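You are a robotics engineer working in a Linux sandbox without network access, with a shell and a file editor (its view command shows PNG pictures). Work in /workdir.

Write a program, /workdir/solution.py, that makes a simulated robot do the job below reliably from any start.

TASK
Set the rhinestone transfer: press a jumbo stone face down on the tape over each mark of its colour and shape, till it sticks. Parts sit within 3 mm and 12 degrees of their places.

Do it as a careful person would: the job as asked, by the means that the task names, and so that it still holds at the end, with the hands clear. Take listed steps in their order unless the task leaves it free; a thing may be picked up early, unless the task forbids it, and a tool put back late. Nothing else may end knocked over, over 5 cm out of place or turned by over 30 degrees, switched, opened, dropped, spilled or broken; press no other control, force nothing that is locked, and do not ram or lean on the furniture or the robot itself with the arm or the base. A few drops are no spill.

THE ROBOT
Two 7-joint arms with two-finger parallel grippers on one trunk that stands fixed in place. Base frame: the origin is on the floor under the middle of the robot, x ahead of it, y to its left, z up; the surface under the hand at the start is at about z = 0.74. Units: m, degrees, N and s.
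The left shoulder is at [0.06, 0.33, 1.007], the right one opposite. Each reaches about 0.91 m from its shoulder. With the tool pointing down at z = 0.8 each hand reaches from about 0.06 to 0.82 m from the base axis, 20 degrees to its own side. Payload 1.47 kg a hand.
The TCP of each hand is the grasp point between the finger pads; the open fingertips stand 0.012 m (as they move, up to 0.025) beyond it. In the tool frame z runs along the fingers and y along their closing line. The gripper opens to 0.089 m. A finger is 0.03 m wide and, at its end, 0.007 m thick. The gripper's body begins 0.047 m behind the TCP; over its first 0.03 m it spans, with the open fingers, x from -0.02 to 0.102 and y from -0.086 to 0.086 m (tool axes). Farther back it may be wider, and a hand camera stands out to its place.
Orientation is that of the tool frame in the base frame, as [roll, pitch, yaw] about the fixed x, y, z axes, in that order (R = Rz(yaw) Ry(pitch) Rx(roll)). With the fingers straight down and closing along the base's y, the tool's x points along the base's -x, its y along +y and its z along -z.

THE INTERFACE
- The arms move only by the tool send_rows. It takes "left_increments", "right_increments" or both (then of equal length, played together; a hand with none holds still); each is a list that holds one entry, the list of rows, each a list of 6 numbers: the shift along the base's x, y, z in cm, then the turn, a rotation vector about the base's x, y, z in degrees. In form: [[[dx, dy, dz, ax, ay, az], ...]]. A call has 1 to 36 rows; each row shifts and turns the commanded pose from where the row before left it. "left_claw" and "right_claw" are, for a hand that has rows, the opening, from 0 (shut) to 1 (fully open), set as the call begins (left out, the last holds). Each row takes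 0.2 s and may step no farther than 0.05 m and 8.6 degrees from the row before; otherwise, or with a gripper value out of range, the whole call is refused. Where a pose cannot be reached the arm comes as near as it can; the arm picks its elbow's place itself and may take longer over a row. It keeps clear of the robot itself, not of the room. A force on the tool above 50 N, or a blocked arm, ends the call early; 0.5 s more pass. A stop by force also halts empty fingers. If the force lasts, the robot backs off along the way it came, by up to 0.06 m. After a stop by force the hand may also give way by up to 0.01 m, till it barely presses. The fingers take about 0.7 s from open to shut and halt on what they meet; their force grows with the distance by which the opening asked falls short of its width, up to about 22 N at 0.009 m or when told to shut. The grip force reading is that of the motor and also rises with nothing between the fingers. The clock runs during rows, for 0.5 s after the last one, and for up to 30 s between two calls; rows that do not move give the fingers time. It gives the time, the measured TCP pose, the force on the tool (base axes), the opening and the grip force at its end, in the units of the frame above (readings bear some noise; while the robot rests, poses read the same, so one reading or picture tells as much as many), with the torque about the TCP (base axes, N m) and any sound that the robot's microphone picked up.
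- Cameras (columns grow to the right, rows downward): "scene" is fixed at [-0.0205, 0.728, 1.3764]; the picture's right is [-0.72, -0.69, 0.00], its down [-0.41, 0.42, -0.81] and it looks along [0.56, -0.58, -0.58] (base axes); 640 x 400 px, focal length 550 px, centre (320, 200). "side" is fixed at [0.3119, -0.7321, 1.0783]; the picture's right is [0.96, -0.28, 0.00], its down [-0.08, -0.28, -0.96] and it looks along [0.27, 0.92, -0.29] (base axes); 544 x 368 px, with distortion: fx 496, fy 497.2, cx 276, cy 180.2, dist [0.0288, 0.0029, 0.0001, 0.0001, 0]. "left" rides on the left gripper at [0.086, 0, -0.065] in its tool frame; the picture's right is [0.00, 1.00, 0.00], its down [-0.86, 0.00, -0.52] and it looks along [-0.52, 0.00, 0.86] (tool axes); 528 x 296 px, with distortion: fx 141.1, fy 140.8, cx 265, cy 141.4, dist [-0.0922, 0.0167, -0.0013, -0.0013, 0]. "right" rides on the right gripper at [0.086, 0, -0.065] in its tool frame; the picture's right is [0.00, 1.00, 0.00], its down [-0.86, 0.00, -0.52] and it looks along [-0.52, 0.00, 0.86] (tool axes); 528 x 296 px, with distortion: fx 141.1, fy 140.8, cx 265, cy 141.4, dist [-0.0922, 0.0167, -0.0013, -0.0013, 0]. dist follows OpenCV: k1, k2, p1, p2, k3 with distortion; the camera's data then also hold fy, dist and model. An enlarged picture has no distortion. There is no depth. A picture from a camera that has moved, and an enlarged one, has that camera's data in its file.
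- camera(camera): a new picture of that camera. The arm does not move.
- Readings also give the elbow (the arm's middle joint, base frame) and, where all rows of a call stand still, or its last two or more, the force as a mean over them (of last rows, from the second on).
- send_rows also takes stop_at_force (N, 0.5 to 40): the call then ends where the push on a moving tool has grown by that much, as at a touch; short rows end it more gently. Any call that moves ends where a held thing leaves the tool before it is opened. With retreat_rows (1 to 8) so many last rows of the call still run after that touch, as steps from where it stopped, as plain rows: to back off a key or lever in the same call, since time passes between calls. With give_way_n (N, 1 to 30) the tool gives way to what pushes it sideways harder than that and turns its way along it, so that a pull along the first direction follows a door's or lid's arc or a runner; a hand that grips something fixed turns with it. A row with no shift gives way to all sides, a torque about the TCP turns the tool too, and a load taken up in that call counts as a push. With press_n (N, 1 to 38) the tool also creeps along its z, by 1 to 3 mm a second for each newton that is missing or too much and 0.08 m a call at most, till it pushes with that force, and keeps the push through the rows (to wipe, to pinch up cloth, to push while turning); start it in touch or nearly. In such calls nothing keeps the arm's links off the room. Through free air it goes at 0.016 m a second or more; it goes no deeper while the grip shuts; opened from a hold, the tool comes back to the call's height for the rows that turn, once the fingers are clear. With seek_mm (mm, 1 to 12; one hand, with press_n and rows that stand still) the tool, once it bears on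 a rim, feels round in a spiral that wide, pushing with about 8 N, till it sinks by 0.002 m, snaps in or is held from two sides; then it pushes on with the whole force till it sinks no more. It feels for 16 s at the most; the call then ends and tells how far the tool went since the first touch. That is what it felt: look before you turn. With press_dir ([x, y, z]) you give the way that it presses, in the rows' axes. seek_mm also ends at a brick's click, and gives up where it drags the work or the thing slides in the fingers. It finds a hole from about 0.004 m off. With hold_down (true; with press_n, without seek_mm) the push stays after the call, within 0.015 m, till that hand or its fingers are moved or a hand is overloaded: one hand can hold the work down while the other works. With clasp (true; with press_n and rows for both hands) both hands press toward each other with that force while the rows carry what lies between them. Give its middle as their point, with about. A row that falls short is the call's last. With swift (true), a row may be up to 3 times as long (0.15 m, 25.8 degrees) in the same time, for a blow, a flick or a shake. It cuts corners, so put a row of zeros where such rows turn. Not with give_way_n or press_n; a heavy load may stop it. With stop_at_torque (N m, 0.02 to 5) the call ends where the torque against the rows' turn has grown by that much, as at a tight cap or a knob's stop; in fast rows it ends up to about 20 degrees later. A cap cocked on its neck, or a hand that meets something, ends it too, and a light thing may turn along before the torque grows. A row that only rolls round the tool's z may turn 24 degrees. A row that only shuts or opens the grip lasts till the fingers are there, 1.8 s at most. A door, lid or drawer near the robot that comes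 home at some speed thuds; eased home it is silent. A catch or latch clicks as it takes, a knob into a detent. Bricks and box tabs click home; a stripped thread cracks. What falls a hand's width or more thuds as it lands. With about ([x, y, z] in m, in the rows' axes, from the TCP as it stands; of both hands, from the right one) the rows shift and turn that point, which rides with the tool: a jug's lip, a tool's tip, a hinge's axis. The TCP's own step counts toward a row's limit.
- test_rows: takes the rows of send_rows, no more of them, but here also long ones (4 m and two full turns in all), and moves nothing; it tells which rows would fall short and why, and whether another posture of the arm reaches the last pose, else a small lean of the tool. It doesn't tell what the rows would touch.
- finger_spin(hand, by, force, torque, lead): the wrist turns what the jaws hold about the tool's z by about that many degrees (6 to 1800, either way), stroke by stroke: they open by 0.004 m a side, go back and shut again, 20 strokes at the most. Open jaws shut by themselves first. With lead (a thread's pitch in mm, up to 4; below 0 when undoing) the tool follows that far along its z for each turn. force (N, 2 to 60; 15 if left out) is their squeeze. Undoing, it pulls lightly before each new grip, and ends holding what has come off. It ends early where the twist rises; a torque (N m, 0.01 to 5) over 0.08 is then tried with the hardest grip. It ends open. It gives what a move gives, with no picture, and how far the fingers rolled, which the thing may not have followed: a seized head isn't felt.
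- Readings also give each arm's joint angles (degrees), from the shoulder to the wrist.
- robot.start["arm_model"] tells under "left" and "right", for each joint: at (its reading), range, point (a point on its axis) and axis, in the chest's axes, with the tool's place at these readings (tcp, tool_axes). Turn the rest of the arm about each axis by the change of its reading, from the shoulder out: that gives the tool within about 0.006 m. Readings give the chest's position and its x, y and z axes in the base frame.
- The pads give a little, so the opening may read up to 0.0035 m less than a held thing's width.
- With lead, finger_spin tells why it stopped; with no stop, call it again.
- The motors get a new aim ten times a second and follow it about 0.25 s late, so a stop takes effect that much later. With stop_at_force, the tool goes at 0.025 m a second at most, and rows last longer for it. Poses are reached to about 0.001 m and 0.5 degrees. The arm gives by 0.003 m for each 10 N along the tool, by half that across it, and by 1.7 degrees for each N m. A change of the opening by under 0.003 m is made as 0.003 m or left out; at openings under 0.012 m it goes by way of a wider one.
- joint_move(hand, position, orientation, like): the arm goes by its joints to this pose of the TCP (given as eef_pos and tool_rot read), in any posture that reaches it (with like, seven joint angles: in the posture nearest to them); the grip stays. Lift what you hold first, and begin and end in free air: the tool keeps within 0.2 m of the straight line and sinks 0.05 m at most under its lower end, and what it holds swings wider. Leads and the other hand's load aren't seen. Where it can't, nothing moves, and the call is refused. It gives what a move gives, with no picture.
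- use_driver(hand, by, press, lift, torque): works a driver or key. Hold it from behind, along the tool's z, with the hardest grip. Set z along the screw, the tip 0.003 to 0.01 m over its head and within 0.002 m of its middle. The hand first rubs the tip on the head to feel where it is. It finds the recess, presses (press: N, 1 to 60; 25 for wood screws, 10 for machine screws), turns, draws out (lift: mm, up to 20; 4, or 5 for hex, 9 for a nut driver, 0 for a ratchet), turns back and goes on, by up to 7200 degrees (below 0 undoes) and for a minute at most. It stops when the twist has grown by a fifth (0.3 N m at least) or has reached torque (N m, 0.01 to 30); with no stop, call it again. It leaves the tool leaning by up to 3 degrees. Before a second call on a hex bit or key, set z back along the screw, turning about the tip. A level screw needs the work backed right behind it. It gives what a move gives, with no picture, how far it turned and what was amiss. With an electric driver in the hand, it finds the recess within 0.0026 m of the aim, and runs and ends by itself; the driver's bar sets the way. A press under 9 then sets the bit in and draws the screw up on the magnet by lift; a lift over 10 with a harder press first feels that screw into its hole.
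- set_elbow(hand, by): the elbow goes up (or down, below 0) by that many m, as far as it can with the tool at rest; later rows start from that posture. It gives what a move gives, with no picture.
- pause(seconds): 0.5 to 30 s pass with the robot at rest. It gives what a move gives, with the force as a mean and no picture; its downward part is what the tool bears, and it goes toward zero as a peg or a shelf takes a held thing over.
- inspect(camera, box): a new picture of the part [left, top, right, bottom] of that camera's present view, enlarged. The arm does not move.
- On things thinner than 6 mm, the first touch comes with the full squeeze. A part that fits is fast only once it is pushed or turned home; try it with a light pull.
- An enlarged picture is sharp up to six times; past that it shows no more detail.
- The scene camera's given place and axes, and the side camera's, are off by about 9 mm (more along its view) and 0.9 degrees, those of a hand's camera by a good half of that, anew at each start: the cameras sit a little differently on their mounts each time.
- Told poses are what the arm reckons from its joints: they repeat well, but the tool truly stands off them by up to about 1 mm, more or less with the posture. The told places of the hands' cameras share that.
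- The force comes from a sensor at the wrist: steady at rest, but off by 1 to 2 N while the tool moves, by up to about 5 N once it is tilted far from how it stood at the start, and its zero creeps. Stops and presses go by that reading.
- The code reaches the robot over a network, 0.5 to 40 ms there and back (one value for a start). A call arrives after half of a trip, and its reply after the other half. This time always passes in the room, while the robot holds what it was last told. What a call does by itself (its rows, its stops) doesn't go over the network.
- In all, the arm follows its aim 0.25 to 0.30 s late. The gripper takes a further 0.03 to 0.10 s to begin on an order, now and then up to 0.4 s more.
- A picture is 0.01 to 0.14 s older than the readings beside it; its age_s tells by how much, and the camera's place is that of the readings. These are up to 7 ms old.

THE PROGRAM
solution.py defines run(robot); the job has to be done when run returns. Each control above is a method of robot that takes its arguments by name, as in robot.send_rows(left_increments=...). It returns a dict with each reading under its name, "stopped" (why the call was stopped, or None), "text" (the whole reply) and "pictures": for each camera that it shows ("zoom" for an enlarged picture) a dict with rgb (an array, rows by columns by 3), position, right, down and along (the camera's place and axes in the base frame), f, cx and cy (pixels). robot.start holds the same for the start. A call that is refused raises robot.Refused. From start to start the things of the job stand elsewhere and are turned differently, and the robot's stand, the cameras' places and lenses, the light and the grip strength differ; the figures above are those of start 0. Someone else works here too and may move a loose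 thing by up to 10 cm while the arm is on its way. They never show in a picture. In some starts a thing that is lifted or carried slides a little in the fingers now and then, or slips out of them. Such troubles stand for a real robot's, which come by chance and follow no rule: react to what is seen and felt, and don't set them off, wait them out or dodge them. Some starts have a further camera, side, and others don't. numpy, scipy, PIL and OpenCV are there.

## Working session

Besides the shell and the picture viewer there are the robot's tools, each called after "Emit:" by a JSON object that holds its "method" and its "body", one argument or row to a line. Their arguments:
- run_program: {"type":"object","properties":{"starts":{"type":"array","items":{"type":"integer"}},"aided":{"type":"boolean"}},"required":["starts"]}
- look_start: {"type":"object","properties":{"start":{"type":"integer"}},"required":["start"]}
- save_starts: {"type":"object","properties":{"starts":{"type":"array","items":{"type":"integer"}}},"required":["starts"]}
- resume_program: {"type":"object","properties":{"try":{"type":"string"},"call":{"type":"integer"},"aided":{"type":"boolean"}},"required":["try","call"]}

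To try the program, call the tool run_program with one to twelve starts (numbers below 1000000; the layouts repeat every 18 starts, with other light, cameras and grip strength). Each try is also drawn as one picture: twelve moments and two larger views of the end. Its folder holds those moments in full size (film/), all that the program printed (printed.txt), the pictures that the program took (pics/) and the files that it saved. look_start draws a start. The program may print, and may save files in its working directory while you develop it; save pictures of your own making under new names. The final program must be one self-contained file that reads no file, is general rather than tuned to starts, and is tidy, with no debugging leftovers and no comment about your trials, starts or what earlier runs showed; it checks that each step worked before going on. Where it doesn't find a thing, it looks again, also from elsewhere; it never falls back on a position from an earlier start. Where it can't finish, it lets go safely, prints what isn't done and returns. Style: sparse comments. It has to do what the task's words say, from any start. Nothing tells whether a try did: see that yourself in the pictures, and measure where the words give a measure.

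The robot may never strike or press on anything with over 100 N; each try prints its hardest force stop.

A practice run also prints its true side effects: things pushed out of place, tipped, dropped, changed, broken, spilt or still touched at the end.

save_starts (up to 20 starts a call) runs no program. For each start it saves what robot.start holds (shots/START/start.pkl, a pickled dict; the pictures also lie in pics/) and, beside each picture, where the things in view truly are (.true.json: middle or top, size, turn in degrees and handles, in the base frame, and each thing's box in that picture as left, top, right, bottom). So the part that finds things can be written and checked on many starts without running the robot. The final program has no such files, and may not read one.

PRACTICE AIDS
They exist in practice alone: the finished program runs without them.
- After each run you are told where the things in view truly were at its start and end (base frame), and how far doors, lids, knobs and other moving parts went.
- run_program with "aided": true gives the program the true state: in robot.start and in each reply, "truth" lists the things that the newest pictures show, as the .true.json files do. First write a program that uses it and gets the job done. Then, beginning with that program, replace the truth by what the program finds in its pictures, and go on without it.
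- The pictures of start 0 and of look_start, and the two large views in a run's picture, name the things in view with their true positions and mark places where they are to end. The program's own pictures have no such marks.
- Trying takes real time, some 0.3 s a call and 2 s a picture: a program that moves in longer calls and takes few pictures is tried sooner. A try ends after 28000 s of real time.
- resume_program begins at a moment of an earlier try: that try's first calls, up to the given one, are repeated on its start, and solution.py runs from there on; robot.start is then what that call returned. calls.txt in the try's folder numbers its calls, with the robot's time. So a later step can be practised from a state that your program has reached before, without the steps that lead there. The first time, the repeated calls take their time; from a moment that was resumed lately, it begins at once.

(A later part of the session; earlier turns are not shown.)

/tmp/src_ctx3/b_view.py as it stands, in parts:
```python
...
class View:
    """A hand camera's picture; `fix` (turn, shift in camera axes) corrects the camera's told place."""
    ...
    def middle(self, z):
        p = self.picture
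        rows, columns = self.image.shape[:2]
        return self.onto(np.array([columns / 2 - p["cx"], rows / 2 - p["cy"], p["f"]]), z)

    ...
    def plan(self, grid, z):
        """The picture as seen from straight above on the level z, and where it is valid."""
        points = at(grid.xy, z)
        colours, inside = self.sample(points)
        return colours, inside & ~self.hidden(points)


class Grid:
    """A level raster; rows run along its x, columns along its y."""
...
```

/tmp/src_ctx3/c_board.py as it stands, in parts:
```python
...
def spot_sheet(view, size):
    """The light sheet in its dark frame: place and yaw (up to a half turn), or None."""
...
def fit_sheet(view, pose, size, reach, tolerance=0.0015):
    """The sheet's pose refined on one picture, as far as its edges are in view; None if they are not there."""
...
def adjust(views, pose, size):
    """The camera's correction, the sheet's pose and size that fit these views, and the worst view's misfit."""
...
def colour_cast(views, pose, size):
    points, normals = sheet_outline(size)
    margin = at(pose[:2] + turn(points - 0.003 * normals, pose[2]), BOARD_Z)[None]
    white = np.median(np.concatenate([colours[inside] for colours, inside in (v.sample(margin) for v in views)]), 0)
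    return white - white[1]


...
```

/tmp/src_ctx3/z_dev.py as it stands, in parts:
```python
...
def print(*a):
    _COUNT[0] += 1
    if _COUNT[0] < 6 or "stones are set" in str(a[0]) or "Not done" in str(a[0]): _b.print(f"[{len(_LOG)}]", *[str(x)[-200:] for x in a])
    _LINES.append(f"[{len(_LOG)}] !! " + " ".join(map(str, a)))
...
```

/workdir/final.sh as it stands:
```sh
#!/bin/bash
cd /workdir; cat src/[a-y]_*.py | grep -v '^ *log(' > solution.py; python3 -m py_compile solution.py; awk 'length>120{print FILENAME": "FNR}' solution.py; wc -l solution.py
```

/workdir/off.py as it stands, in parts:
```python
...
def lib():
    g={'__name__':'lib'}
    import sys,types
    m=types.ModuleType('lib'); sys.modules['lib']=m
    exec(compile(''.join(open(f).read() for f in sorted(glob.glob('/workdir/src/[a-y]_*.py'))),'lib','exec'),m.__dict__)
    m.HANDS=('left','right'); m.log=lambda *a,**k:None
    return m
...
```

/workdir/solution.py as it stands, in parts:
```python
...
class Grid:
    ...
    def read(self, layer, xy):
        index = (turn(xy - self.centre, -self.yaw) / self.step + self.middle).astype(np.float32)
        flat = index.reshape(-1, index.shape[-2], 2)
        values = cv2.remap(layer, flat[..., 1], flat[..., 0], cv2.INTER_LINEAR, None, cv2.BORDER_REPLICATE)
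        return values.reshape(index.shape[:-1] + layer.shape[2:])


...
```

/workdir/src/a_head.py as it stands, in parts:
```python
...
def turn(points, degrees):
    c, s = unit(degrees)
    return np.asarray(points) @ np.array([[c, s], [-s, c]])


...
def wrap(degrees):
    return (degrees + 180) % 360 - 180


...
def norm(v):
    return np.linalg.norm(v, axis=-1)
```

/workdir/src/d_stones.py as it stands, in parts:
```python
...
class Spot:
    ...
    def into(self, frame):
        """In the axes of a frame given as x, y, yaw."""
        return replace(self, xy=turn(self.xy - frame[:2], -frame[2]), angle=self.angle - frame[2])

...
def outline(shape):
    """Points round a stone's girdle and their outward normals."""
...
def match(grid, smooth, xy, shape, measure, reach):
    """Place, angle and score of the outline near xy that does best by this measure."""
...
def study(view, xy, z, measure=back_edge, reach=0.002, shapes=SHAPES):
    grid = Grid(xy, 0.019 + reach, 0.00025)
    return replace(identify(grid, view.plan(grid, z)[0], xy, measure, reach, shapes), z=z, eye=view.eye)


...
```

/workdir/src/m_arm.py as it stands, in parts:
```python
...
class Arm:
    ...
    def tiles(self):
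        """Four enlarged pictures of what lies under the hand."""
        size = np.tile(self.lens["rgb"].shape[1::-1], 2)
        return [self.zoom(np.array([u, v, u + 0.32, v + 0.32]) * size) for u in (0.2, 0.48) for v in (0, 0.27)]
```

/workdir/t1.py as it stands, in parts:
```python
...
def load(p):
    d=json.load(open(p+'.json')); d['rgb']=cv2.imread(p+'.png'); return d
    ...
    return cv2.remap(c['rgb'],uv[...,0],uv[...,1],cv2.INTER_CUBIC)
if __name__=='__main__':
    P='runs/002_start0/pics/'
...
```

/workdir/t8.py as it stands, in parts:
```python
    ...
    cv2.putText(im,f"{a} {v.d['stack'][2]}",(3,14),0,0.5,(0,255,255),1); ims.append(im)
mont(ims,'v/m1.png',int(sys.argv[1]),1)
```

```bash
cd /workdir && sed -n 830,1220p solution.py
```

```text
    def stones_in(self, views, grid=None):
        """The stones that these views show, but for those that are set."""
        sightings = []
        for view in views:
            for s in find_stones(view, grid or Grid(view.middle(LOOSE_Z), 0.28, 0.001), LOOSE_Z):
                raised = s.on_level(SET_Z)
                sightings.append(raised if past_board(raised.xy, self.board) < 0 else s)
        return [s for s in merge(sightings) if all(norm(s.xy - other.xy) > 0.01 for other in self.set_stones())]

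    def survey(self):
        """Maps the table and the loose stones; each survey looks from somewhat other places."""
        views, shift = [], 0.04 * unit(self.surveys * 135) * (self.surveys > 0)
        self.surveys += 1
        for arm in sorted(self.arms, key=lambda a: a is not self.arm):
            self.use(arm)
            far = max(0.63, self.board[0] + 0.05)
            for x, y in ((0.40, 0.42), (far + 0.03, 0.40), (far, 0.10), (0.42, 0.10)):
                arm.move(arm.aim.at_least(HIGH_Z - 0.1), arm.plain(shift + (x, arm.side * y), HIGH_Z, 30),
                         opening=FULL_OPENING)
                views += arm.tiles()
        self.find_board()
        self.table = Table(views, self.board)
        self.stones = [s for s in self.stones_in(views) if not self.table.is_tall(s.xy)]
        self.unsure = False

    def examine(self, stone):
        """Looks at a stone from two sides or more; gives the points that the fingers have to keep off."""
        arm, views = self.arm, []
        yaw = arm.plain(stone.xy, LOOK_Z, 25 if arm.lean_for(stone.xy) < 20 else 180).yaw
        side = np.sign((arm.aim.tip[:2] - stone.xy) @ unit(yaw + 90)) or 1
        for offset in ((-0.005, 0.04 * side), (-0.005, -0.04 * side), (0.03, 0)):
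            self.travel(arm.posed(at(stone.xy + turn(offset, yaw), LOOK_Z), yaw), LOOK_OPENING)
            views.append(arm.look(stone.xy, stone.z, 0.05))
            near = self.stones_in(views, Grid(stone.xy, 0.06, 0.0007)) if len(views) > 1 else []
            seen = min((s for s in near if s.kind == stone.kind), key=lambda s: norm(s.xy - stone.xy), default=None)
            if seen is not None and seen.score > 1:
                break
        if seen is None or norm(seen.xy - stone.xy) > 0.015:
            self.stones.remove(stone)
            raise Trouble(f"a {stone.name} stone is not where it was")
        stone.xy, stone.z, stone.angle = seen.xy, seen.z, seen.angle
        if stone.z < LOOSE_Z + 0.002:
            return self.table.clutter(views, stone)
        # In a tray or on the board a stone stands proud of all but other stones.
        return rims([s for s in near if s is not seen] + self.set_stones())

    # ---- planning

    def hand_costs(self, poses):
        swing = np.array([self.arm.swing(pose.yaw, pose.tip) for pose in poses])
        camera = np.array([pose.corners[-2:, 2].min() for pose in poses])
        return (swing / 200 + 100 * (abs(swing - 180) > 163) + squeeze(camera, SET_Z + 0.02, 0.004)
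                + squeeze(-self.table.overhang(poses), 0.01, 0.008))[:, None]

    def setting_costs(self, target, yaws, aheads):
        room = finger_room(rims(self.set_stones()), target, yaws, aheads, NARROW_SLACK)
        poses = [self.arm.posed(at(target.xy, SET_Z - BITE), yaw) for yaw in yaws]
        return self.hand_costs(poses) + squeeze(room, 0.007, 0.002) + 30 * (room < 0)

    def grip_pose(self, stone, yaw, ahead):
        """Over a stone, at carrying height."""
        tip = at(stone.pinch(yaw)[0] - ahead * unit(yaw), CARRY_Z)
        return self.arm.posed(tip, yaw, along_pads=self.arm.lean_for(stone.xy) > SLIGHT_LEAN)

    def plan_grip(self, stone, clutter, mark):
        """The best grip on a stone: if it can be, one that will also do to set it on the mark."""
        arm = self.arm
        poses = [self.grip_pose(stone, yaw, 0).at_height(stone.z - BITE) for yaw in YAWS]
        leans = np.array([[norm(pose.lean)] for pose in poses])
        bites = np.array([pose.depth(AHEADS)[1] for pose in poses])
        for slack in (WIDE_SLACK, NARROW_SLACK):
            room = finger_room(clutter, stone, YAWS, AHEADS, slack)
            if room.max() > 0.003:
                break
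        costs = (self.hand_costs(poses) + squeeze(room, 0.005, 0.002) + 10 * (room < 0) + squeeze(bites, BITE, 0.001)
                 + (AHEADS / 0.007) ** 4 + (leans / 12) ** 2 + 100 * (leans > MOST_LEAN))
        for grip in self.failed_grips:
            if norm(grip.xy - stone.xy) < 0.005:
                apart = (wrap(2 * (YAWS - grip.yaw))[:, None] / 40) ** 2 + ((AHEADS - grip.ahead) / 0.01) ** 2
                costs += 30 * np.exp(-apart)
        skew, direct = askew(stone, YAWS)[:, None], False
        if mark is not None:
            target = mark.out_of(self.board)
            setting = self.setting_costs(target, YAWS + (target.angle - stone.angle) * (not stone.is_round), AHEADS)
            both = costs + (setting.min(0) if stone.is_round else setting) + (skew / 14) ** 4
            upright = max(arm.lean_for(stone.xy), arm.lean_for(target.xy)) <= SLIGHT_LEAN
            direct = upright and both.min() < costs.min() + 14
        yaw, ahead = peak(-both if direct else -costs - skew / 30 - 6 * np.sin(np.radians(2 * skew)) ** 2)
        return Grip(stone.xy, YAWS[yaw], AHEADS[ahead], slack, room[yaw, ahead], direct)

    def choose(self, mark):
        """The next stone and the arm for it; a stray stone on the board goes first."""
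        def cost(option):
            stone, arm = option
            leans = arm.lean_for(stone.xy), arm.lean_for(mark.out_of(self.board).xy)
            return (norm(stone.xy - arm.shoulder[:2]) + 0.15 * (arm is not self.arm) + 0.03 * sum(leans)
                    + (max(leans) > SLIGHT_LEAN) + stone.failures + 0.5 * (stone.score < 2) - 3 * strays(stone))

        def strays(stone):
            return past_board(stone.xy, self.board) < 0 and stone.kind in [m.kind for m in self.marks]

        options = [(s, arm) for s in self.stones for arm in self.arms if (s.kind == mark.kind or strays(s))
                   and s.failures < 3 and arm.side * s.xy[1] > -0.2 and arm.lean_for(s.xy) <= MOST_LEAN]
        return min(options, key=cost, default=None)

    def free_place(self):
        """A bare place near the board that both arms reach."""
        xy = self.table.grid.xy
        room = np.minimum.reduce([self.table.free, past_board(xy, self.board)]
                                 + [norm(xy - s.xy) - STONE_R for s in self.stones])
        farthest = np.maximum(*(norm(xy - arm.shoulder[:2]) for arm in self.arms))
        cost = squeeze(room, 0.055, 0.01) + squeeze(-farthest, -0.62, 0.02) + squeeze(xy[..., 0], 0.33, 0.02)
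        return xy[peak(-cost - norm(xy - self.arm.aim.tip[:2]))]

    # ---- handling

    def take(self, stone, grip):
        arm, width = self.arm, stone.pinch(grip.yaw)[1]
        self.travel(self.grip_pose(stone, grip.yaw, grip.ahead).at_least(stone.z + 0.03), width + grip.slack)
        seen = study(arm.look(stone.xy, stone.z, 0.03), stone.xy, stone.z, reach=0.004, shapes=stone.kind[1:])
        if seen.score < 0.25:
            raise Trouble(f"a {stone.name} stone is not where it was")
        stone.xy, stone.angle = seen.xy, seen.angle
        pose = self.grip_pose(stone, grip.yaw, grip.ahead)
        depth, bite = pose.depth(grip.ahead)
        arm.move(pose.at_height(stone.z - depth + STONE_H + 0.001), step=0.012)
        if arm.feel(stone.z - depth, 0.001):
            if arm.aim.tip[2] > stone.z - depth + bite - 0.0025:
                raise Trouble(f"the fingers met something beside a {stone.name} stone")
            arm.move(arm.aim.at_height(arm.aim.tip[2] + 0.0006))
        arm.set_fingers(0)
        if not 0.014 < arm.opening < width + 0.004:
            arm.set_fingers(width + grip.slack)
            raise Trouble(f"the fingers did not get hold of a {stone.name} stone")
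        self.stones.remove(stone)
        self.held = replace(stone.into(arm.pose.frame), z=stone.z - arm.pose.tip[2])
        self.tilt = turn(arm.aim.lean, -arm.aim.yaw)
        arm.lift()

    def let_go(self):
        arm, width = self.arm, self.arm.opening
        for _ in range(3):
            if arm.opening < width + NARROW_SLACK / 2:
                arm.set_fingers(width + NARROW_SLACK)
        stone, self.held = self.held.out_of(arm.pose.frame), None
        return stone

    def put_aside(self):
        arm = self.arm
        for _ in range(3):
            xy = self.free_place()
            pose = arm.plain(xy, CARRY_Z + 0.005, 25 if self.tilt[0] > -SLIGHT_LEAN else 180)
            pose.lean = turn(self.tilt, pose.yaw)
            self.travel(pose)
            level = LOOSE_Z - self.held.z
            arm.move(pose.at_height(level + 0.014), step=0.012)
            arm.feel(level - 0.004, 0.0008)
            if arm.aim.tip[2] < level + 0.004:
                break
            self.table.free[norm(self.table.grid.xy - xy) < 0.06] = 0
            arm.lift()
        else:
            arm.feel(level - 0.004, 0.0015)
        self.stones.append(replace(self.let_go(), z=LOOSE_Z, score=2))
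        arm.lift()

    def seat(self, target):
        """The pose that brings the held stone onto the target with the most room for the fingers."""
        arm, held = self.arm, self.held
        yaws = YAWS if held.is_round else np.array([target.angle - held.angle])
        costs = self.setting_costs(target, yaws, held.pinch(0)[0][:1])[:, 0] + abs(wrap(yaws - arm.aim.yaw)) / 200
        if costs.min() > 40:
            raise Trouble(f"the fingers have no room at a {target.name} mark with this grip")
        yaw = yaws[np.argmin(costs)]
        return arm.posed(at(target.xy - turn(held.xy, yaw), CARRY_Z), yaw)

    def line_up(self, mark):
        """Hovers over the mark and measures it and the held stone; gives the mark as seen and the held stone's view."""
        arm, target, searched = self.arm, mark.out_of(self.board), False
        for _ in range(5):
            self.travel(self.seat(target))
            tracked = self.track_board()
            target, pose = mark.out_of(self.board), arm.pose
            expected, level = self.held.out_of(pose.frame).xy, pose.tip[2] + self.held.z
            view = arm.look([target.xy, expected], [BOARD_Z, level], 0.026)
            seen = study(view, target.xy, BOARD_Z, mark_edge, 0.002, mark.kind[1:])
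            if tracked and seen.score > 0.4 and seen.kind == mark.kind:
                target = replace(target, xy=seen.xy)
            elif not searched:
                self.find_board()
                target, searched = mark.out_of(self.board), True
                continue
            stone = study(view, expected, level, reach=0.008, shapes=self.held.kind[1:])
            if stone.score < 0.2:
                raise Trouble(f"the {mark.name} stone does not sit well in the fingers")
            self.held = replace(stone.into(pose.frame), kind=self.held.kind, z=self.held.z)
            goal = self.seat(target)
            if norm(goal.tip - pose.tip) < 0.008 and abs(goal.yaw - pose.yaw) < 13:
                return target, stone, pose
        raise Trouble(f"the hand could not be lined up with a {mark.name} mark")

    def lay(self, target, sighting, hover):
        """Lets the held stone go just above the tape, so that the opening fingers cannot tear it loose."""
        arm = self.arm
        for _ in range(4):
            level, goal = SET_Z - self.held.z + RELEASE_GAP, self.seat(target)
            arm.move(goal.at_height(min(level + 0.011, arm.aim.tip[2] + 0.004)), step=0.012)
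            idle = arm.push
            touched = arm.feel(level, 0.0006) or arm.push - idle > 0.9
            if touched:
                # It sits lower in the fingers than thought, which also corrects its sighting.
                rise = SET_Z - arm.pose.tip[2]
                if rise < 0.001:
                    raise Trouble(f"something is in the way at a {target.name} mark")
                again = sighting.on_level(hover.tip[2] + rise).into(hover.frame)
                self.held = replace(self.held, xy=again.xy, z=rise)
            miss = self.held.out_of(arm.pose.frame).xy - target.xy
            if not touched and norm(miss) < 0.0012:
                break
        return replace(self.let_go(), z=SET_Z)

    def approach(self, stone):
        """Brings the shut fingertips over a stone."""
        arm = self.arm
        poses = [arm.heel_on(stone, yaw) for yaw in YAWS]
        efforts = [abs(pose.yaw - arm.aim.yaw) / 200 + (pose.lean @ unit(pose.yaw + 90) / 5) ** 2 for pose in poses]
        self.travel(poses[np.argmin(self.hand_costs(poses)[:, 0] + efforts)].at_least(CARRY_Z), 0)

    def press(self, stone, shift=np.zeros(2)):
        """Bears on a stone's back with the shut fingertips, and draws it along by `shift`."""
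        arm = self.arm
        pose = arm.heel_on(stone, arm.aim.yaw)
        arm.move(arm.aim.at_least(stone.z + 0.008), step=0.006)
        arm.move(pose.at_height(pose.tip[2] + 0.005), opening=0, step=0.012, wait=2)
        idle = arm.push
        if not arm.feel(pose.tip[2] - 0.003, 0.0008):
            raise Trouble(f"a {stone.name} stone is not under the fingers")
        still = [np.zeros(6)] * 3
        slide = [np.r_[shift * 10, 0, 0, 0, 0]] * 10 if shift.any() else []
        for extra in range(4):
            arm.send(still + slide + still, press_n=PRESS + extra + max(idle, 0), press_dir=[0, 0, -1])
            pressed = arm.push - idle
            if slide or pressed > 0.7 * PRESS:
                break
        arm.aim = replace(arm.aim, tip=at(arm.aim.tip[:2] + shift, arm.pose.tip[2] - 0.0004 * pressed))
        arm.move(arm.aim.at_height(CARRY_Z), step=0.03)
        if pressed < 0.7 * PRESS and not slide:
            raise Trouble(f"a {stone.name} stone was pressed too lightly")

    def draw_clear(self, stone, clutter):
        """Draws a stone that is hemmed in over the table, away from the clutter and toward the arm."""
        paths = stone.xy + unit(YAWS)[:, None] * np.linspace(0.005, 0.03, 6)[:, None]
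        crowding = squeeze(norm(paths[..., None, :] - clutter).min(-1, initial=1), 0.03, 0.01).sum(1)
        goal = paths[np.argmin(crowding + 50 * norm(paths[:, -1] - self.arm.shoulder[:2])), -1]
        self.approach(stone)
        self.press(stone, goal - stone.xy)
        stone.xy = goal

    def judge(self, mark, stone, share):
        """Keeps a stone (in the board's axes) as set if it is within this share of the tolerance, else as loose."""
        turned = abs(wrap(stone.angle - mark.angle)) * (not mark.is_round)
        self.placed.pop(mark, None)
        if norm(stone.xy - mark.xy) < MOST_OFF * share and turned < MOST_TURNED * share:
            self.placed[mark] = stone
        else:
            self.stones.append(replace(stone.out_of(self.board), score=2))
            print(f"A {mark.name} stone is {norm(stone.xy - mark.xy) * 1e3:.1f} mm and {turned:.0f} degrees off.")

    def set_held(self, mark):
        arm = self.arm
        target, sighting, hover = self.line_up(mark)
        bias = target.into(self.board).xy - mark.xy
        self.unsure = True
        self.press(self.lay(target, sighting, hover))
        arm.move(hover, opening=LOOK_OPENING)
        if not self.track_board():
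            self.find_board()
            self.travel(arm.posed(at(mark.out_of(self.board).xy, CARRY_Z), hover.yaw))
            self.track_board()
        xy = mark.out_of(self.board).xy
        stone = study(arm.look(xy, SET_Z, 0.03), xy, SET_Z, reach=0.005, shapes=mark.kind[1:])
        if stone.score < 0.25:
            raise Trouble(f"no stone shows on a {mark.name} mark")
        stone = stone.into(self.board)
        self.judge(mark, replace(stone, kind=mark.kind, xy=stone.xy - bias), 0.7)
        self.unsure = False

    def step(self, mark):
        """Moves one stone: onto the mark if it can, else to a handier place."""
        option = None if self.unsure else self.choose(mark)
        if option is None and self.surveys < 30:
            self.survey()
            option = self.choose(mark)
        if option is None:
            raise Trouble(f"no {mark.name} stone was found")
        stone, arm = option
        self.use(arm)
        stone.failures += 1
        clutter = self.examine(stone)
        grip = self.plan_grip(stone, clutter, mark if stone.kind == mark.kind else None)
        if grip.room < 0.001 and stone.z < LOOSE_Z + 0.002 and stone.failures < 3:
            return self.draw_clear(stone, clutter)
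        self.failed_grips.append(grip)
        self.take(stone, grip)
        self.failed_grips.pop()
        self.set_held(mark) if grip.direct else self.put_aside()

    def recover(self):
        """After trouble: up, and what is still held goes down on a bare place, or else where the hand is."""
        for _ in range(3):
            try:
                if self.held is not None and self.arm.opening < 0.012:
                    self.held, self.unsure = None, True
                self.arm.lift()
                if self.held is not None:
                    self.put_aside()
                return
            except Trouble as trouble:
                print(f"While recovering, {trouble}.")
        if self.held is not None:
            self.arm.feel(TABLE_Z, 0.001)
            self.let_go()
            self.unsure = True

    def attempt(self, action, *arguments):
        try:
            action(*arguments)
            return True
        except Trouble as trouble:
            print(f"A step failed: {trouble}.")
            self.recover()
            return False

    def review(self):
        """Measures every set stone once more, from two sides."""
        self.use(min(self.arms, key=lambda a: norm(self.board[:2] - a.shoulder[:2])))
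        arm, sightings = self.arm, {mark: [] for mark in self.placed}
        self.find_board()
        for swing in (30, 130):
            self.travel(arm.plain(self.board[:2], BOARD_Z + 0.13, swing), FULL_OPENING)
            if not self.track_board():
                raise Trouble("the board's edges do not show")
            for mark, found in sightings.items():
                xy = mark.out_of(self.board).xy
                found.append(study(arm.look(xy, SET_Z, 0.03), xy, SET_Z, reach=0.005).into(self.board))
        for mark, found in sightings.items():
            good = [s for s in found if s.score > 0.25 and s.kind[0] in (None, mark.kind[0])]
            if good:
                angle = max(good, key=lambda s: s.score).angle
                self.judge(mark, Spot(mark.kind, np.mean([s.xy for s in good], 0), angle, SET_Z), 0.9)
            else:
                del self.placed[mark]
                self.unsure = True

    def finish(self):
        """Presses all set stones a second time, and measures them before and after."""
        self.review()
        for stone in self.set_stones():
            self.approach(stone)
            self.press(stone)
        self.review()

    def work(self):
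        for arm in self.arms:
            arm.park()
        self.read_sheet()
        for _ in range(3):
            for mark in self.marks:
                for _ in range(6):
                    if mark not in self.placed:
                        self.attempt(self.step, mark)
            finished = self.attempt(self.finish)
            if finished and len(self.placed) == len(self.marks):
                return
        missing = [mark.name for mark in self.marks if mark not in self.placed]
        raise Trouble(f"these marks have no stone: {', '.join(missing)}" if missing else "the last pressing failed")


def run(robot):
    job = Job(robot)
    try:
        job.work()
        print(f"All {len(job.marks)} stones are set.")
    except (Trouble, robot.Refused) as trouble:
        print(f"Not done, with {len(job.placed)} of {len(job.marks)} stones set: {trouble}.")
    finally:
        if job.arm is not None:
            job.recover()
            job.attempt(job.arm.park)
```

Emit:
{"method": "run_program", "body": {
  "starts": [16,110],
  "aided": false
}}

```text
start 16: the program ran to its end; ended at 1127 s after 921 calls; force stops 0; side effects: none; picture: runs/035_start16/film.png
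truly, at the start (base frame, m): pattern board middle [0.615, -0.065, 0.746], turned -90.0 degrees; jumbo orange stone middle [0.76, -0.144, 0.744], turned -91.0 degrees; jumbo orange stone middle [0.438, -0.377, 0.744], turned -90.0 degrees; jumbo orange stone middle [0.709, -0.221, 0.744], turned 175.0 degrees; jumbo orange stone middle [0.518, -0.264, 0.744], turned -6.0 degrees; jumbo orange stone middle [0.775, -0.289, 0.744], turned 73.0 degrees; jumbo orange stone middle [0.782, -0.2, 0.744], turned 56.0 degrees; jumbo orange stone middle [0.738, -0.367, 0.744], turned -147.0 degrees; jumbo orange stone middle [0.648, -0.401, 0.744], turned 131.0 degrees; jumbo blue stone middle [0.588, 0.122, 0.748], turned 155.0 degrees; jumbo blue stone middle [0.604, 0.167, 0.748], turned 130.0 degrees; jumbo blue stone middle [0.46, 0.038, 0.744], turned -48.0 degrees; jumbo blue stone middle [0.43, 0.257, 0.744], turned 73.0 degrees; jumbo blue stone middle [0.459, 0.117, 0.744], turned 154.0 degrees; jumbo blue stone middle [0.78, 0.227, 0.744], turned -30.0 degrees; jumbo blue stone middle [0.614, 0.327, 0.744], turned -149.0 degrees
truly, at the end (base frame, m): pattern board middle [0.616, -0.065, 0.746], turned -90.0 degrees; jumbo orange stone middle [0.661, -0.087, 0.756], turned -171.0 degrees; jumbo orange stone middle [0.661, -0.141, 0.756], turned -66.0 degrees; jumbo orange stone middle [0.579, -0.14, 0.756], turned -176.0 degrees; jumbo orange stone middle [0.634, -0.141, 0.756], turned 7.0 degrees; jumbo orange stone middle [0.66, -0.113, 0.756], turned 0.0 degrees; jumbo orange stone middle [0.622, -0.087, 0.756], turned -35.0 degrees; jumbo orange stone middle [0.622, -0.113, 0.756], turned 150.0 degrees; jumbo orange stone middle [0.606, -0.141, 0.756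], turned 165.0 degrees; jumbo blue stone middle [0.618, -0.021, 0.756], turned -112.0 degrees; jumbo blue stone middle [0.626, 0.005, 0.757], turned -163.0 degrees; jumbo blue stone middle [0.634, -0.049, 0.756], turned -37.0 degrees; jumbo blue stone middle [0.606, -0.048, 0.756], turned 49.0 degrees; jumbo blue stone middle [0.579, -0.048, 0.756], turned 162.0 degrees; jumbo blue stone middle [0.576, 0.01, 0.756], turned 95.0 degrees; jumbo blue stone middle [0.66, -0.049, 0.756], turned -164.0 degrees
A step failed: a orange round stone is not where it was.
A step failed: a orange round stone is not where it was.
All 20 stones are set.

start 110: the program ran to its end; ended at 1000 s after 831 calls; force stops 0; side effects: none; picture: runs/035_start110/film.png
truly, at the start (base frame, m): pattern board middle [0.565, -0.065, 0.746], turned -90.0 degrees; jumbo orange stone middle [0.699, -0.082, 0.744], turned -83.0 degrees; jumbo orange stone middle [0.722, -0.168, 0.744], turned 108.0 degrees; jumbo orange stone middle [0.726, -0.207, 0.744], turned 100.0 degrees; jumbo orange stone middle [0.627, -0.233, 0.744], turned 14.0 degrees; jumbo orange stone middle [0.668, -0.393, 0.744], turned 31.0 degrees; jumbo orange stone middle [0.397, -0.284, 0.744], turned 11.0 degrees; jumbo orange stone middle [0.717, -0.35, 0.744], turned 16.0 degrees; jumbo orange stone middle [0.414, -0.135, 0.744], turned 171.0 degrees; jumbo blue stone middle [0.593, 0.106, 0.744], turned -25.0 degrees; jumbo blue stone middle [0.533, 0.11, 0.748], turned -40.0 degrees; jumbo blue stone middle [0.55, 0.274, 0.744], turned 134.0 degrees; jumbo blue stone middle [0.578, 0.316, 0.744], turned -158.0 degrees; jumbo blue stone middle [0.691, 0.28, 0.744], turned -29.0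 degrees; jumbo blue stone middle [0.417, -0.082, 0.744], turned 119.0 degrees; jumbo blue stone middle [0.347, -0.035, 0.744], turned 19.0 degrees
truly, at the end (base frame, m): pattern board middle [0.565, -0.065, 0.746], turned -90.0 degrees; jumbo orange stone middle [0.61, -0.085, 0.756], turned -166.0 degrees; jumbo orange stone middle [0.572, -0.087, 0.756], turned 24.0 degrees; jumbo orange stone middle [0.61, -0.113, 0.756], turned 10.0 degrees; jumbo orange stone middle [0.555, -0.141, 0.756], turned 23.0 degrees; jumbo orange stone middle [0.53, -0.14, 0.756], turned 55.0 degrees; jumbo orange stone middle [0.583, -0.141, 0.756], turned 22.0 degrees; jumbo orange stone middle [0.573, -0.114, 0.756], turned -52.0 degrees; jumbo orange stone middle [0.61, -0.141, 0.756], turned 164.0 degrees; jumbo blue stone middle [0.61, -0.021, 0.756], turned -58.0 degrees; jumbo blue stone middle [0.576, 0.005, 0.756], turned 37.0 degrees; jumbo blue stone middle [0.611, -0.049, 0.756], turned 60.0 degrees; jumbo blue stone middle [0.569, -0.022, 0.756], turned -80.0 degrees; jumbo blue stone middle [0.527, 0.01, 0.756], turned 80.0 degrees; jumbo blue stone middle [0.603, 0.003, 0.756], turned 150.0 degrees; jumbo blue stone middle [0.583, -0.049, 0.756], turned 48.0 degrees
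All 20 stones are set.
```

```bash
cd /workdir && ls runs/035_start16 runs/035_start16/film && ls runs/035_start16/pics | wc -l && ls runs/035_start16/pics | tail -5 && cat off.py && tail -5 runs/035_start16/calls.txt && cat runs/035_start16/printed.txt | cut -c1-200
```

```text
runs/035_start16:
calls.txt
film
film.png
pics
printed.txt
solution.py

runs/035_start16/film:
00_0s.png
01_41s.png
02_84s.png
03_125s.png
04_182s.png
05_257s.png
06_396s.png
07_546s.png
08_711s.png
09_833s.png
10_973s.png
11_1127s.png
650
973_zoom.png
974_zoom.json
974_zoom.png
975_zoom.json
975_zoom.png
import glob,json,pickle,cv2,numpy as np,time
def lib():
    g={'__name__':'lib'}
    import sys,types
    m=types.ModuleType('lib'); sys.modules['lib']=m
    exec(compile(''.join(open(f).read() for f in sorted(glob.glob('/workdir/src/[a-y]_*.py'))),'lib','exec'),m.__dict__)
    m.HANDS=('left','right'); m.log=lambda *a,**k:None
    return m
def views(run,start="*"):
    import sys
    L=sys.modules["lib"]
    out=[]
    for d in pickle.load(open(glob.glob(f"/workdir/runs/{run:03d}_start{start}/views.pkl")[0],"rb")):
        p=dict(d["picture"]); p["rgb"]=cv2.imdecode(d["png"],1)
        v=L.View(p,d["tool"],d["opening"],d["fix"],d.get("cast",0)); v.d=d; out.append(v)
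    return out
def show(col): return np.clip(np.exp(col)-12,0,255).astype(np.uint8)[::-1,::-1,::-1].copy()
917 1120.2 s inspect
918 1120.3 s inspect
919 1121.3 s send_rows
920 1125.1 s send_rows
921 1126.5 s joint_move
A step failed: a orange round stone is not where it was.
A step failed: a orange round stone is not where it was.
All 20 stones are set.
```

View /workdir/runs/035_start16/film.png

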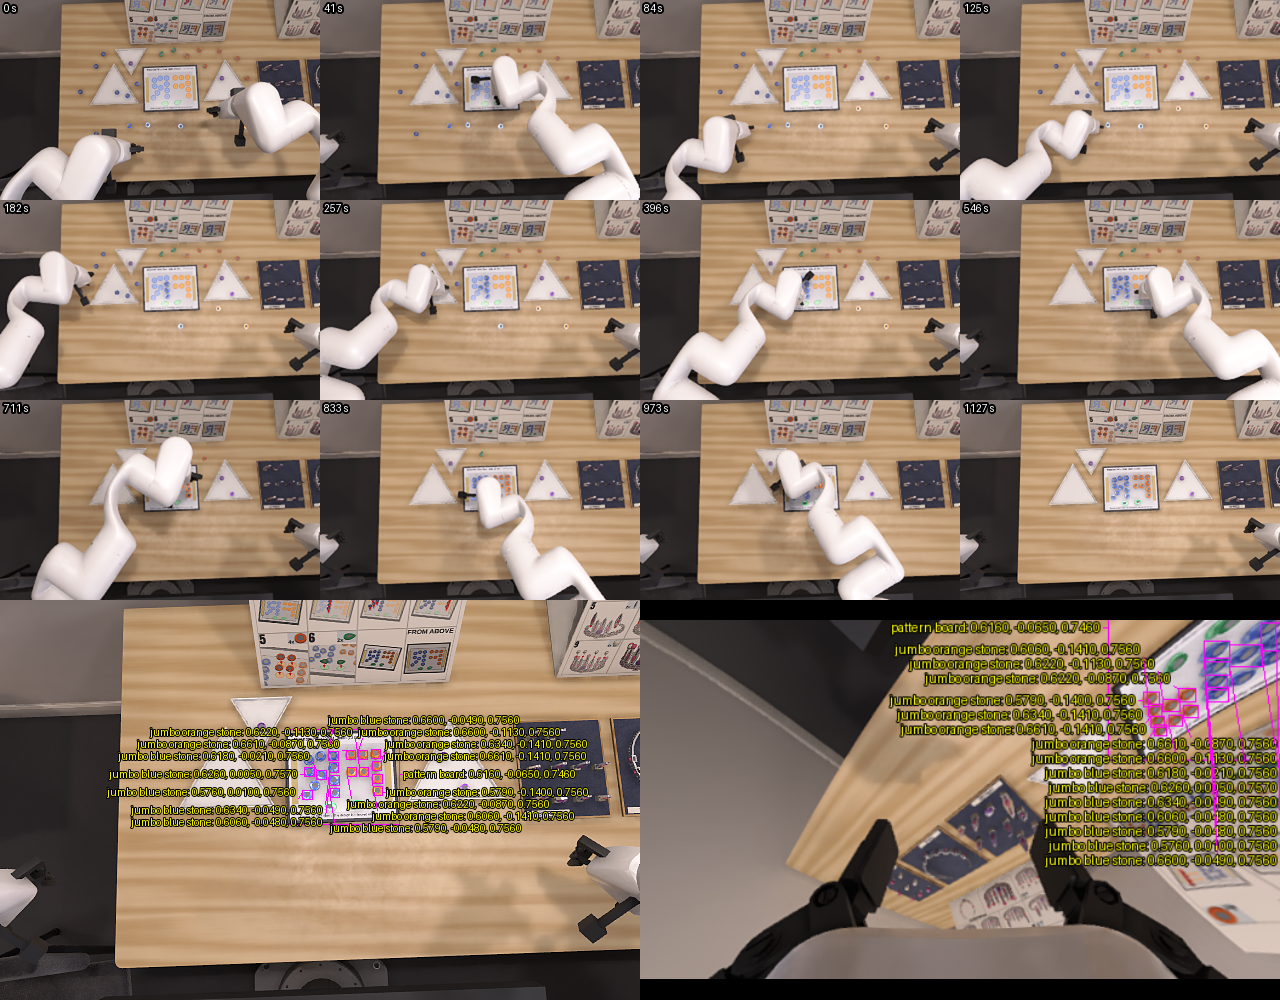

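```bash
cd /workdir && cat runs/035_start16/pics/975_zoom.json | head -c 700; echo; python - <<'E'
import re
L=[l.split() for l in open('runs/035_start16/calls.txt')]
s=''.join({'inspect':'i','send_rows':'s','camera':'c','joint_move':'J'}.get(l[3],'?') for l in L if len(l)>3)
print(s)
E
head -3 runs/035_start16/calls.txt; ls runs/035_start16/pics | sed 's/_.*//' | sort -n | uniq | head -30 | tr '\n' ' '; ls runs/035_start16/pics | sed 's/^[0-9]*_//' | sort | uniq -c
```

```text
{"position": [0.6369, 0.0195, 0.9717], "right": [0.9696, -0.2448, -0.0046], "down": [-0.2073, -0.8302, 0.5176], "along": [-0.1306, -0.5009, -0.8556], "f": 1374.2, "cx": 567.9, "cy": 181.7, "age_s": 0.054}
sJsJsisisisisisissisisisisisisiiiisiiiisiiiisiiiissiiiisiiiisiiiisiiiisisisisisssssciscisssssssssscisisisissssscisssssssssscisisisissssscisssssssssscisisisissssscisssssssssscisisisisssssscisssssssssscisisisissssscisssssssssscisisisissssscisssssssssscisisisissssscisssssssssscisisisissssscisssssssssscisisisissssscisssssssssscissisisissssscisssssssssscisisisissssscisssssssssscisisisissssscisssssssssscisisisissssscisssssssssscisisisissssscisssssssssscisisisissssscisssssssssscisisisissisisissisisisssssssssssisisissssscisssssssssscisiiiisiiiisiiiisiiiissiiiisiiiisiiiisiiiisisJsisisissssscisssssssssscisisississssssssssssisisissssscisssssssssscisisisisssssssssssisisissssscisssssssssscisisciiiiiiiiiiiiiiiiiiiisciiiiiiiiiiiiiiiiiiiisssssssssssssssssssssssssssssssssssssssssssssssssssssssssssssssssssssssssssssssssssssssssssssssssssssssssssssssssssssssssssssssssssssssssssssisciiiiiiiiiiiiiiiiiiiisciiiiiiiiiiiiiiiiiiiissJ
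1 3.0 s send_rows
2 4.7 s joint_move
3 7.3 s send_rows
000 008 010 012 015 017 019 023 026 028 030 033 035 038 039 040 041 043 044 045 046 049 050 051 052 054 055 056 057 061      22 left.json
     22 left.png
     25 right.json
     25 right.png
      1 scene.json
      1 scene.png
      1 side.json
      1 side.png
    276 zoom.json
    276 zoom.png
```

```bash
cd /workdir && cat > chk.py <<'E'
"""Offline check of a clean run: offsets of all 20 stones from the known pattern, from the last pictures."""
import sys,glob,json,os,cv2,numpy as np
from off import lib
L=lib()
L.View.hidden=lambda self,p: np.zeros(p.shape[:-1],bool)
MK=[('blue',-16.2,v,0) for v in (44.6,17.6,-9.4,-36.4)]+[('blue',*p,0) for p in ((-43.1,44.6),(-68.8,37.1),(-68.9,10.3),(-43.2,2.8),(-58,-19.7),(-75.6,-39.7))]
MK+=[('orange',*p,0) for p in ((21.7,44.6),(48.7,44.6),(75.7,44.6),(75.7,17.6),(75.7,-9.4),(75.7,-36.4),(21.6,6.8),(48.7,6.8))]
MK+=[('green',-28.7,-67.5,180),('green',28.8,-63.3,20)]
def pics(d):
    out=[]
    for f in sorted(glob.glob(d+'/pics/*.json'),key=lambda f:int(os.path.basename(f).split('_')[0])):
        n,k=os.path.basename(f)[:-5].split('_')
        if int(n)>0: out.append((k,f))
    return out
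def view(f,fix=np.zeros(6),cast=np.zeros(3)):
    p=json.load(open(f))
    for k in ('position','right','down','along'): p[k]=np.array(p[k])
    p['rgb']=cv2.imread(f[:-5]+'.png')[...,::-1]
    return L.View(p,None,0.03,fix,cast)
def check(d):
    P=pics(d)
    whole=[i for i,(k,f) in enumerate(P) if k!='zoom'][-2:]
    hand=P[whole[-1]][0]
    z=[f for k,f in P if k=='zoom']
    o=0 if hand=='left' else 6
    pose=L.spot_sheet(view(z[o]),L.SHEET_SIZE)
    vs=[view(f) for f in z[o+1:o+6]]
    fix,pose,size,mis=L.adjust(vs,pose,L.SHEET_SIZE)
    cast=L.colour_cast(vs,pose,size)
    pose=L.spot_sheet(view(P[whole[0]-1][1],fix,cast),size)
    pose[2]=-90+L.wrap(2*(pose[2]+90))/2
    res={m:[] for m in MK}; tiles={}
    for w in whole:
        pose=L.fit_sheet(view(P[w][1],fix,cast),pose,size,0.006)
        zs=[view(f,fix,cast) for k,f in P[w+1:w+21]]
        for m in MK:
            xy=pose[:2]+L.turn(np.array(m[1:3])/1e3,pose[2])
            v=min(zs,key=lambda v:L.norm(v.middle(L.SET_Z)-xy))
            shape='drop' if m[0]=='green' else 'round'
            s=L.study(v,xy,L.SET_Z,reach=0.005).into(pose)
            res[m].append(s)
            g=L.Grid(xy,0.017,0.0003,pose[2])
            im=np.clip(np.exp(v.plan(g,L.SET_Z)[0])-12,0,255).astype(np.uint8)[...,::-1].copy()
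            pts=L.turn(L.outline(shape)[0]*0.6,m[3])/g.step+g.middle
            cv2.polylines(im,[np.round(pts[:,::-1]*8).astype(np.int32)],True,(0,0,255),1,cv2.LINE_AA,3)
            tiles[m]=im
    offs=[L.norm(np.mean([s.xy for s in r],0)*1e3-m[1:3]) for m,r in res.items()]
    bad=[(m,[(s.kind,round(s.score,2)) for s in r]) for m,r in res.items() if not any(s.kind==(m[0],'drop' if m[0]=='green' else 'round') and s.score>0.25 for s in r)]
    ang=[[round(float(L.wrap(s.angle-m[3]))) for s in r] for m,r in res.items() if m[0]=='green']
    print(os.path.basename(d),'board',pose.round(4),'max off %.1f mean %.1f'%(max(offs),np.mean(offs)),'drops off',np.round(offs[-2:],1),'turned',ang,'odd',bad)
    return [tiles[m] for m in MK]
if __name__=='__main__':
    rows=[]
    for d in sorted(sum((glob.glob('runs/%03d_start*'%int(r)) for r in sys.argv[1:]),[])):
        try: t=check(d)
        except Exception as e: print(d,'check failed',repr(e)); continue
        rows.append(np.hstack([cv2.resize(x,(60,60),interpolation=cv2.INTER_AREA) for x in t[:18]]+[cv2.resize(x,(60,60),interpolation=cv2.INTER_AREA) for x in t[18:]]))
    cv2.imwrite('v/m1.png',np.vstack(rows))
E
python chk.py 35
```

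```text
035_start110 board [ 5.6610e-01 -6.4700e-02 -8.9709e+01] max off 1.7 mean 0.8 drops off [1.7 0.8] turned [[-2, -2], [-1, -2]] odd []
035_start16 board [ 6.14900e-01 -6.42000e-02 -8.97526e+01] max off 1.2 mean 0.6 drops off [1.2 0.8] turned [[-2, -2], [0, 0]] odd []
```

View /workdir/v/m1.png

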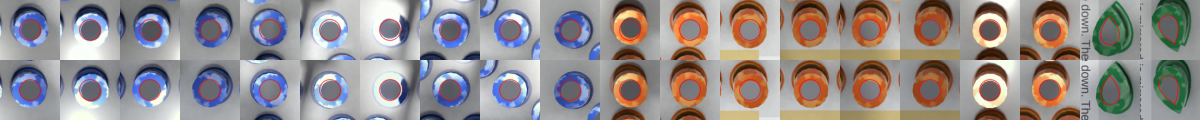

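```bash
cd /workdir && cat > seq.py <<'E'
"""seq.py RUNDIR first last [cols]: montage of the pictures taken by calls first..last"""
import sys,cv2,numpy as np,json
from chk import pics
d=sys.argv[1]
C=[l.split() for l in open(d+'/calls.txt')]
C=[c for c in C if len(c)>3]
shots=[int(c[0]) for c in C if c[3] in('inspect','camera')]
P=pics(d); assert len(P)==len(shots),(len(P),len(shots))
if len(sys.argv)==2:
    s=''.join({'inspect':'i','send_rows':'s','camera':'c','joint_move':'J'}.get(c[3],'?') for c in C)
    import re
    std=r'sisisissssscisssssssssscisi'
    k=0
    while k<len(s):
        m=re.match(r'sisisis{4,6}cis{9,11}ci',s[k:])
        if m: print('.',end=''); k+=m.end(); last=True; continue
        j=k+1
        while j<len(s) and not re.match(r'sisisis{4,6}cis{9,11}ci',s[j:]): j+=1
        t=re.sub(r'(.)\1{3,}',lambda m:m.group(1)+str(len(m.group(0))),s[k:j])
        print(f'[{k+1}-{j} {t}]',end=''); k=j
    print(); sys.exit()
a,b=int(sys.argv[2]),int(sys.argv[3]); cols=int(sys.argv[4]) if len(sys.argv)>4 else 4
W=int(sys.argv[5]) if len(sys.argv)>5 else 240
T=[]
for n,(k,f) in zip(shots,P):
    if a<=n<=b:
        im=cv2.imread(f[:-5]+'.png'); s=W/max(im.shape[:2]); im=cv2.resize(im,None,fx=s,fy=s,interpolation=cv2.INTER_AREA)
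        t=np.zeros((W,W,3),np.uint8); t[:im.shape[0],:im.shape[1]]=im[:W,:W]
        p=json.load(open(f)); cv2.putText(t,f"{n} {p['position'][0]:.2f} {p['position'][1]:.2f}",(2,W-4),0,0.45,(0,255,255),1); T.append(t)
while len(T)%cols: T.append(np.zeros((W,W,3),np.uint8))
cv2.imwrite('v/m1.png',np.vstack([np.hstack(T[i:i+cols]) for i in range(0,len(T),cols)]))
E
python seq.py runs/035_start16; python seq.py runs/035_start110
```

```text
[1-100 sJsJsisisisisisissisisisisisisi4si4si4si4ssi4si4si4si4sisisisis5ciscis10ci].........[327-327 s]......[478-507 sisisissisisissisisis10].[533-577 si4si4si4si4ssi4si4si4si4sisJ].[603-620 sisissis11].[646-661 sisisis10].[687-921 sisci20sci20s141isci20sci20ssJ]
[1-100 sJsJsisisisisisissisisisisisisi4si4si4si4ssi4si4si4si4sisisisis5ciscis10ci]....[202-228 sisisis7cis10ci]....[329-329 s]........[530-530 s].[556-571 sisisis10].[597-831 ssisci20sci20s141isci20sci20ss]
```

```bash
cd /workdir && python seq.py runs/035_start16 478 498 5 220
```

```text
(no output)
```

View /workdir/v/m1.png

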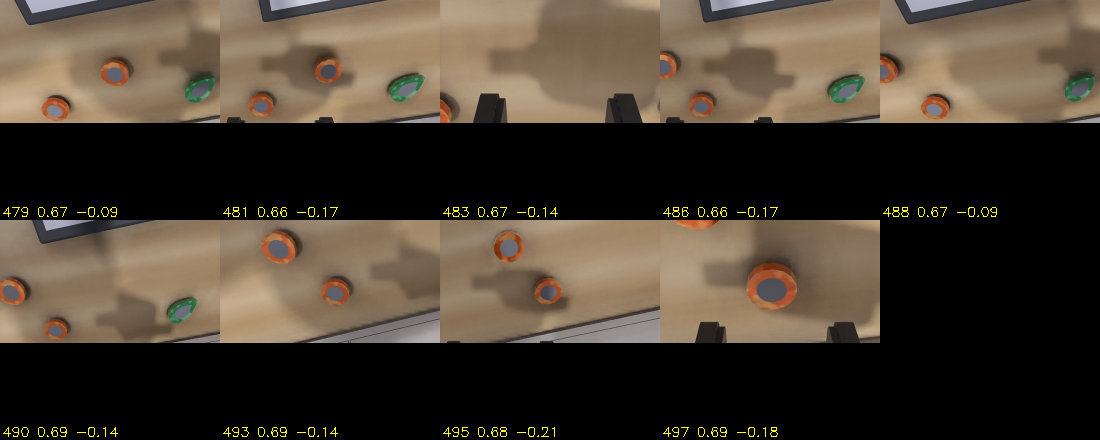

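```bash
cd /workdir && sed -i -E 's/\b([aA]) \{(stone|mark|target)\.name\}/__\1__ {\2.name}/g; s/__a__/the/g; s/__A__/The/g' src/[a-y]_*.py && ./final.sh && grep -n '\.name}' solution.py | cut -c1-150 && awk 'length>120' solution.py && python -c "import ast;ast.parse(open('solution.py').read())"
```

```text
1218 solution.py
869:            raise Trouble(f"the {stone.name} stone is not where it was")
951:            raise Trouble(f"the {stone.name} stone is not where it was")
958:                raise Trouble(f"the fingers met something beside the {stone.name} stone")
963:            raise Trouble(f"the fingers did not get hold of the {stone.name} stone")
1002:            raise Trouble(f"the fingers have no room at the {target.name} mark with this grip")
1024:                raise Trouble(f"the {mark.name} stone does not sit well in the fingers")
1029:        raise Trouble(f"the hand could not be lined up with the {mark.name} mark")
1043:                    raise Trouble(f"something is in the way at the {target.name} mark")
1066:            raise Trouble(f"the {stone.name} stone is not under the fingers")
1077:            raise Trouble(f"the {stone.name} stone was pressed too lightly")
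1096:            print(f"The {mark.name} stone is {norm(stone.xy - mark.xy) * 1e3:.1f} mm and {turned:.0f} degrees off.")
1112:            raise Trouble(f"no stone shows on the {mark.name} mark")
1124:            raise Trouble(f"no {mark.name} stone was found")
```

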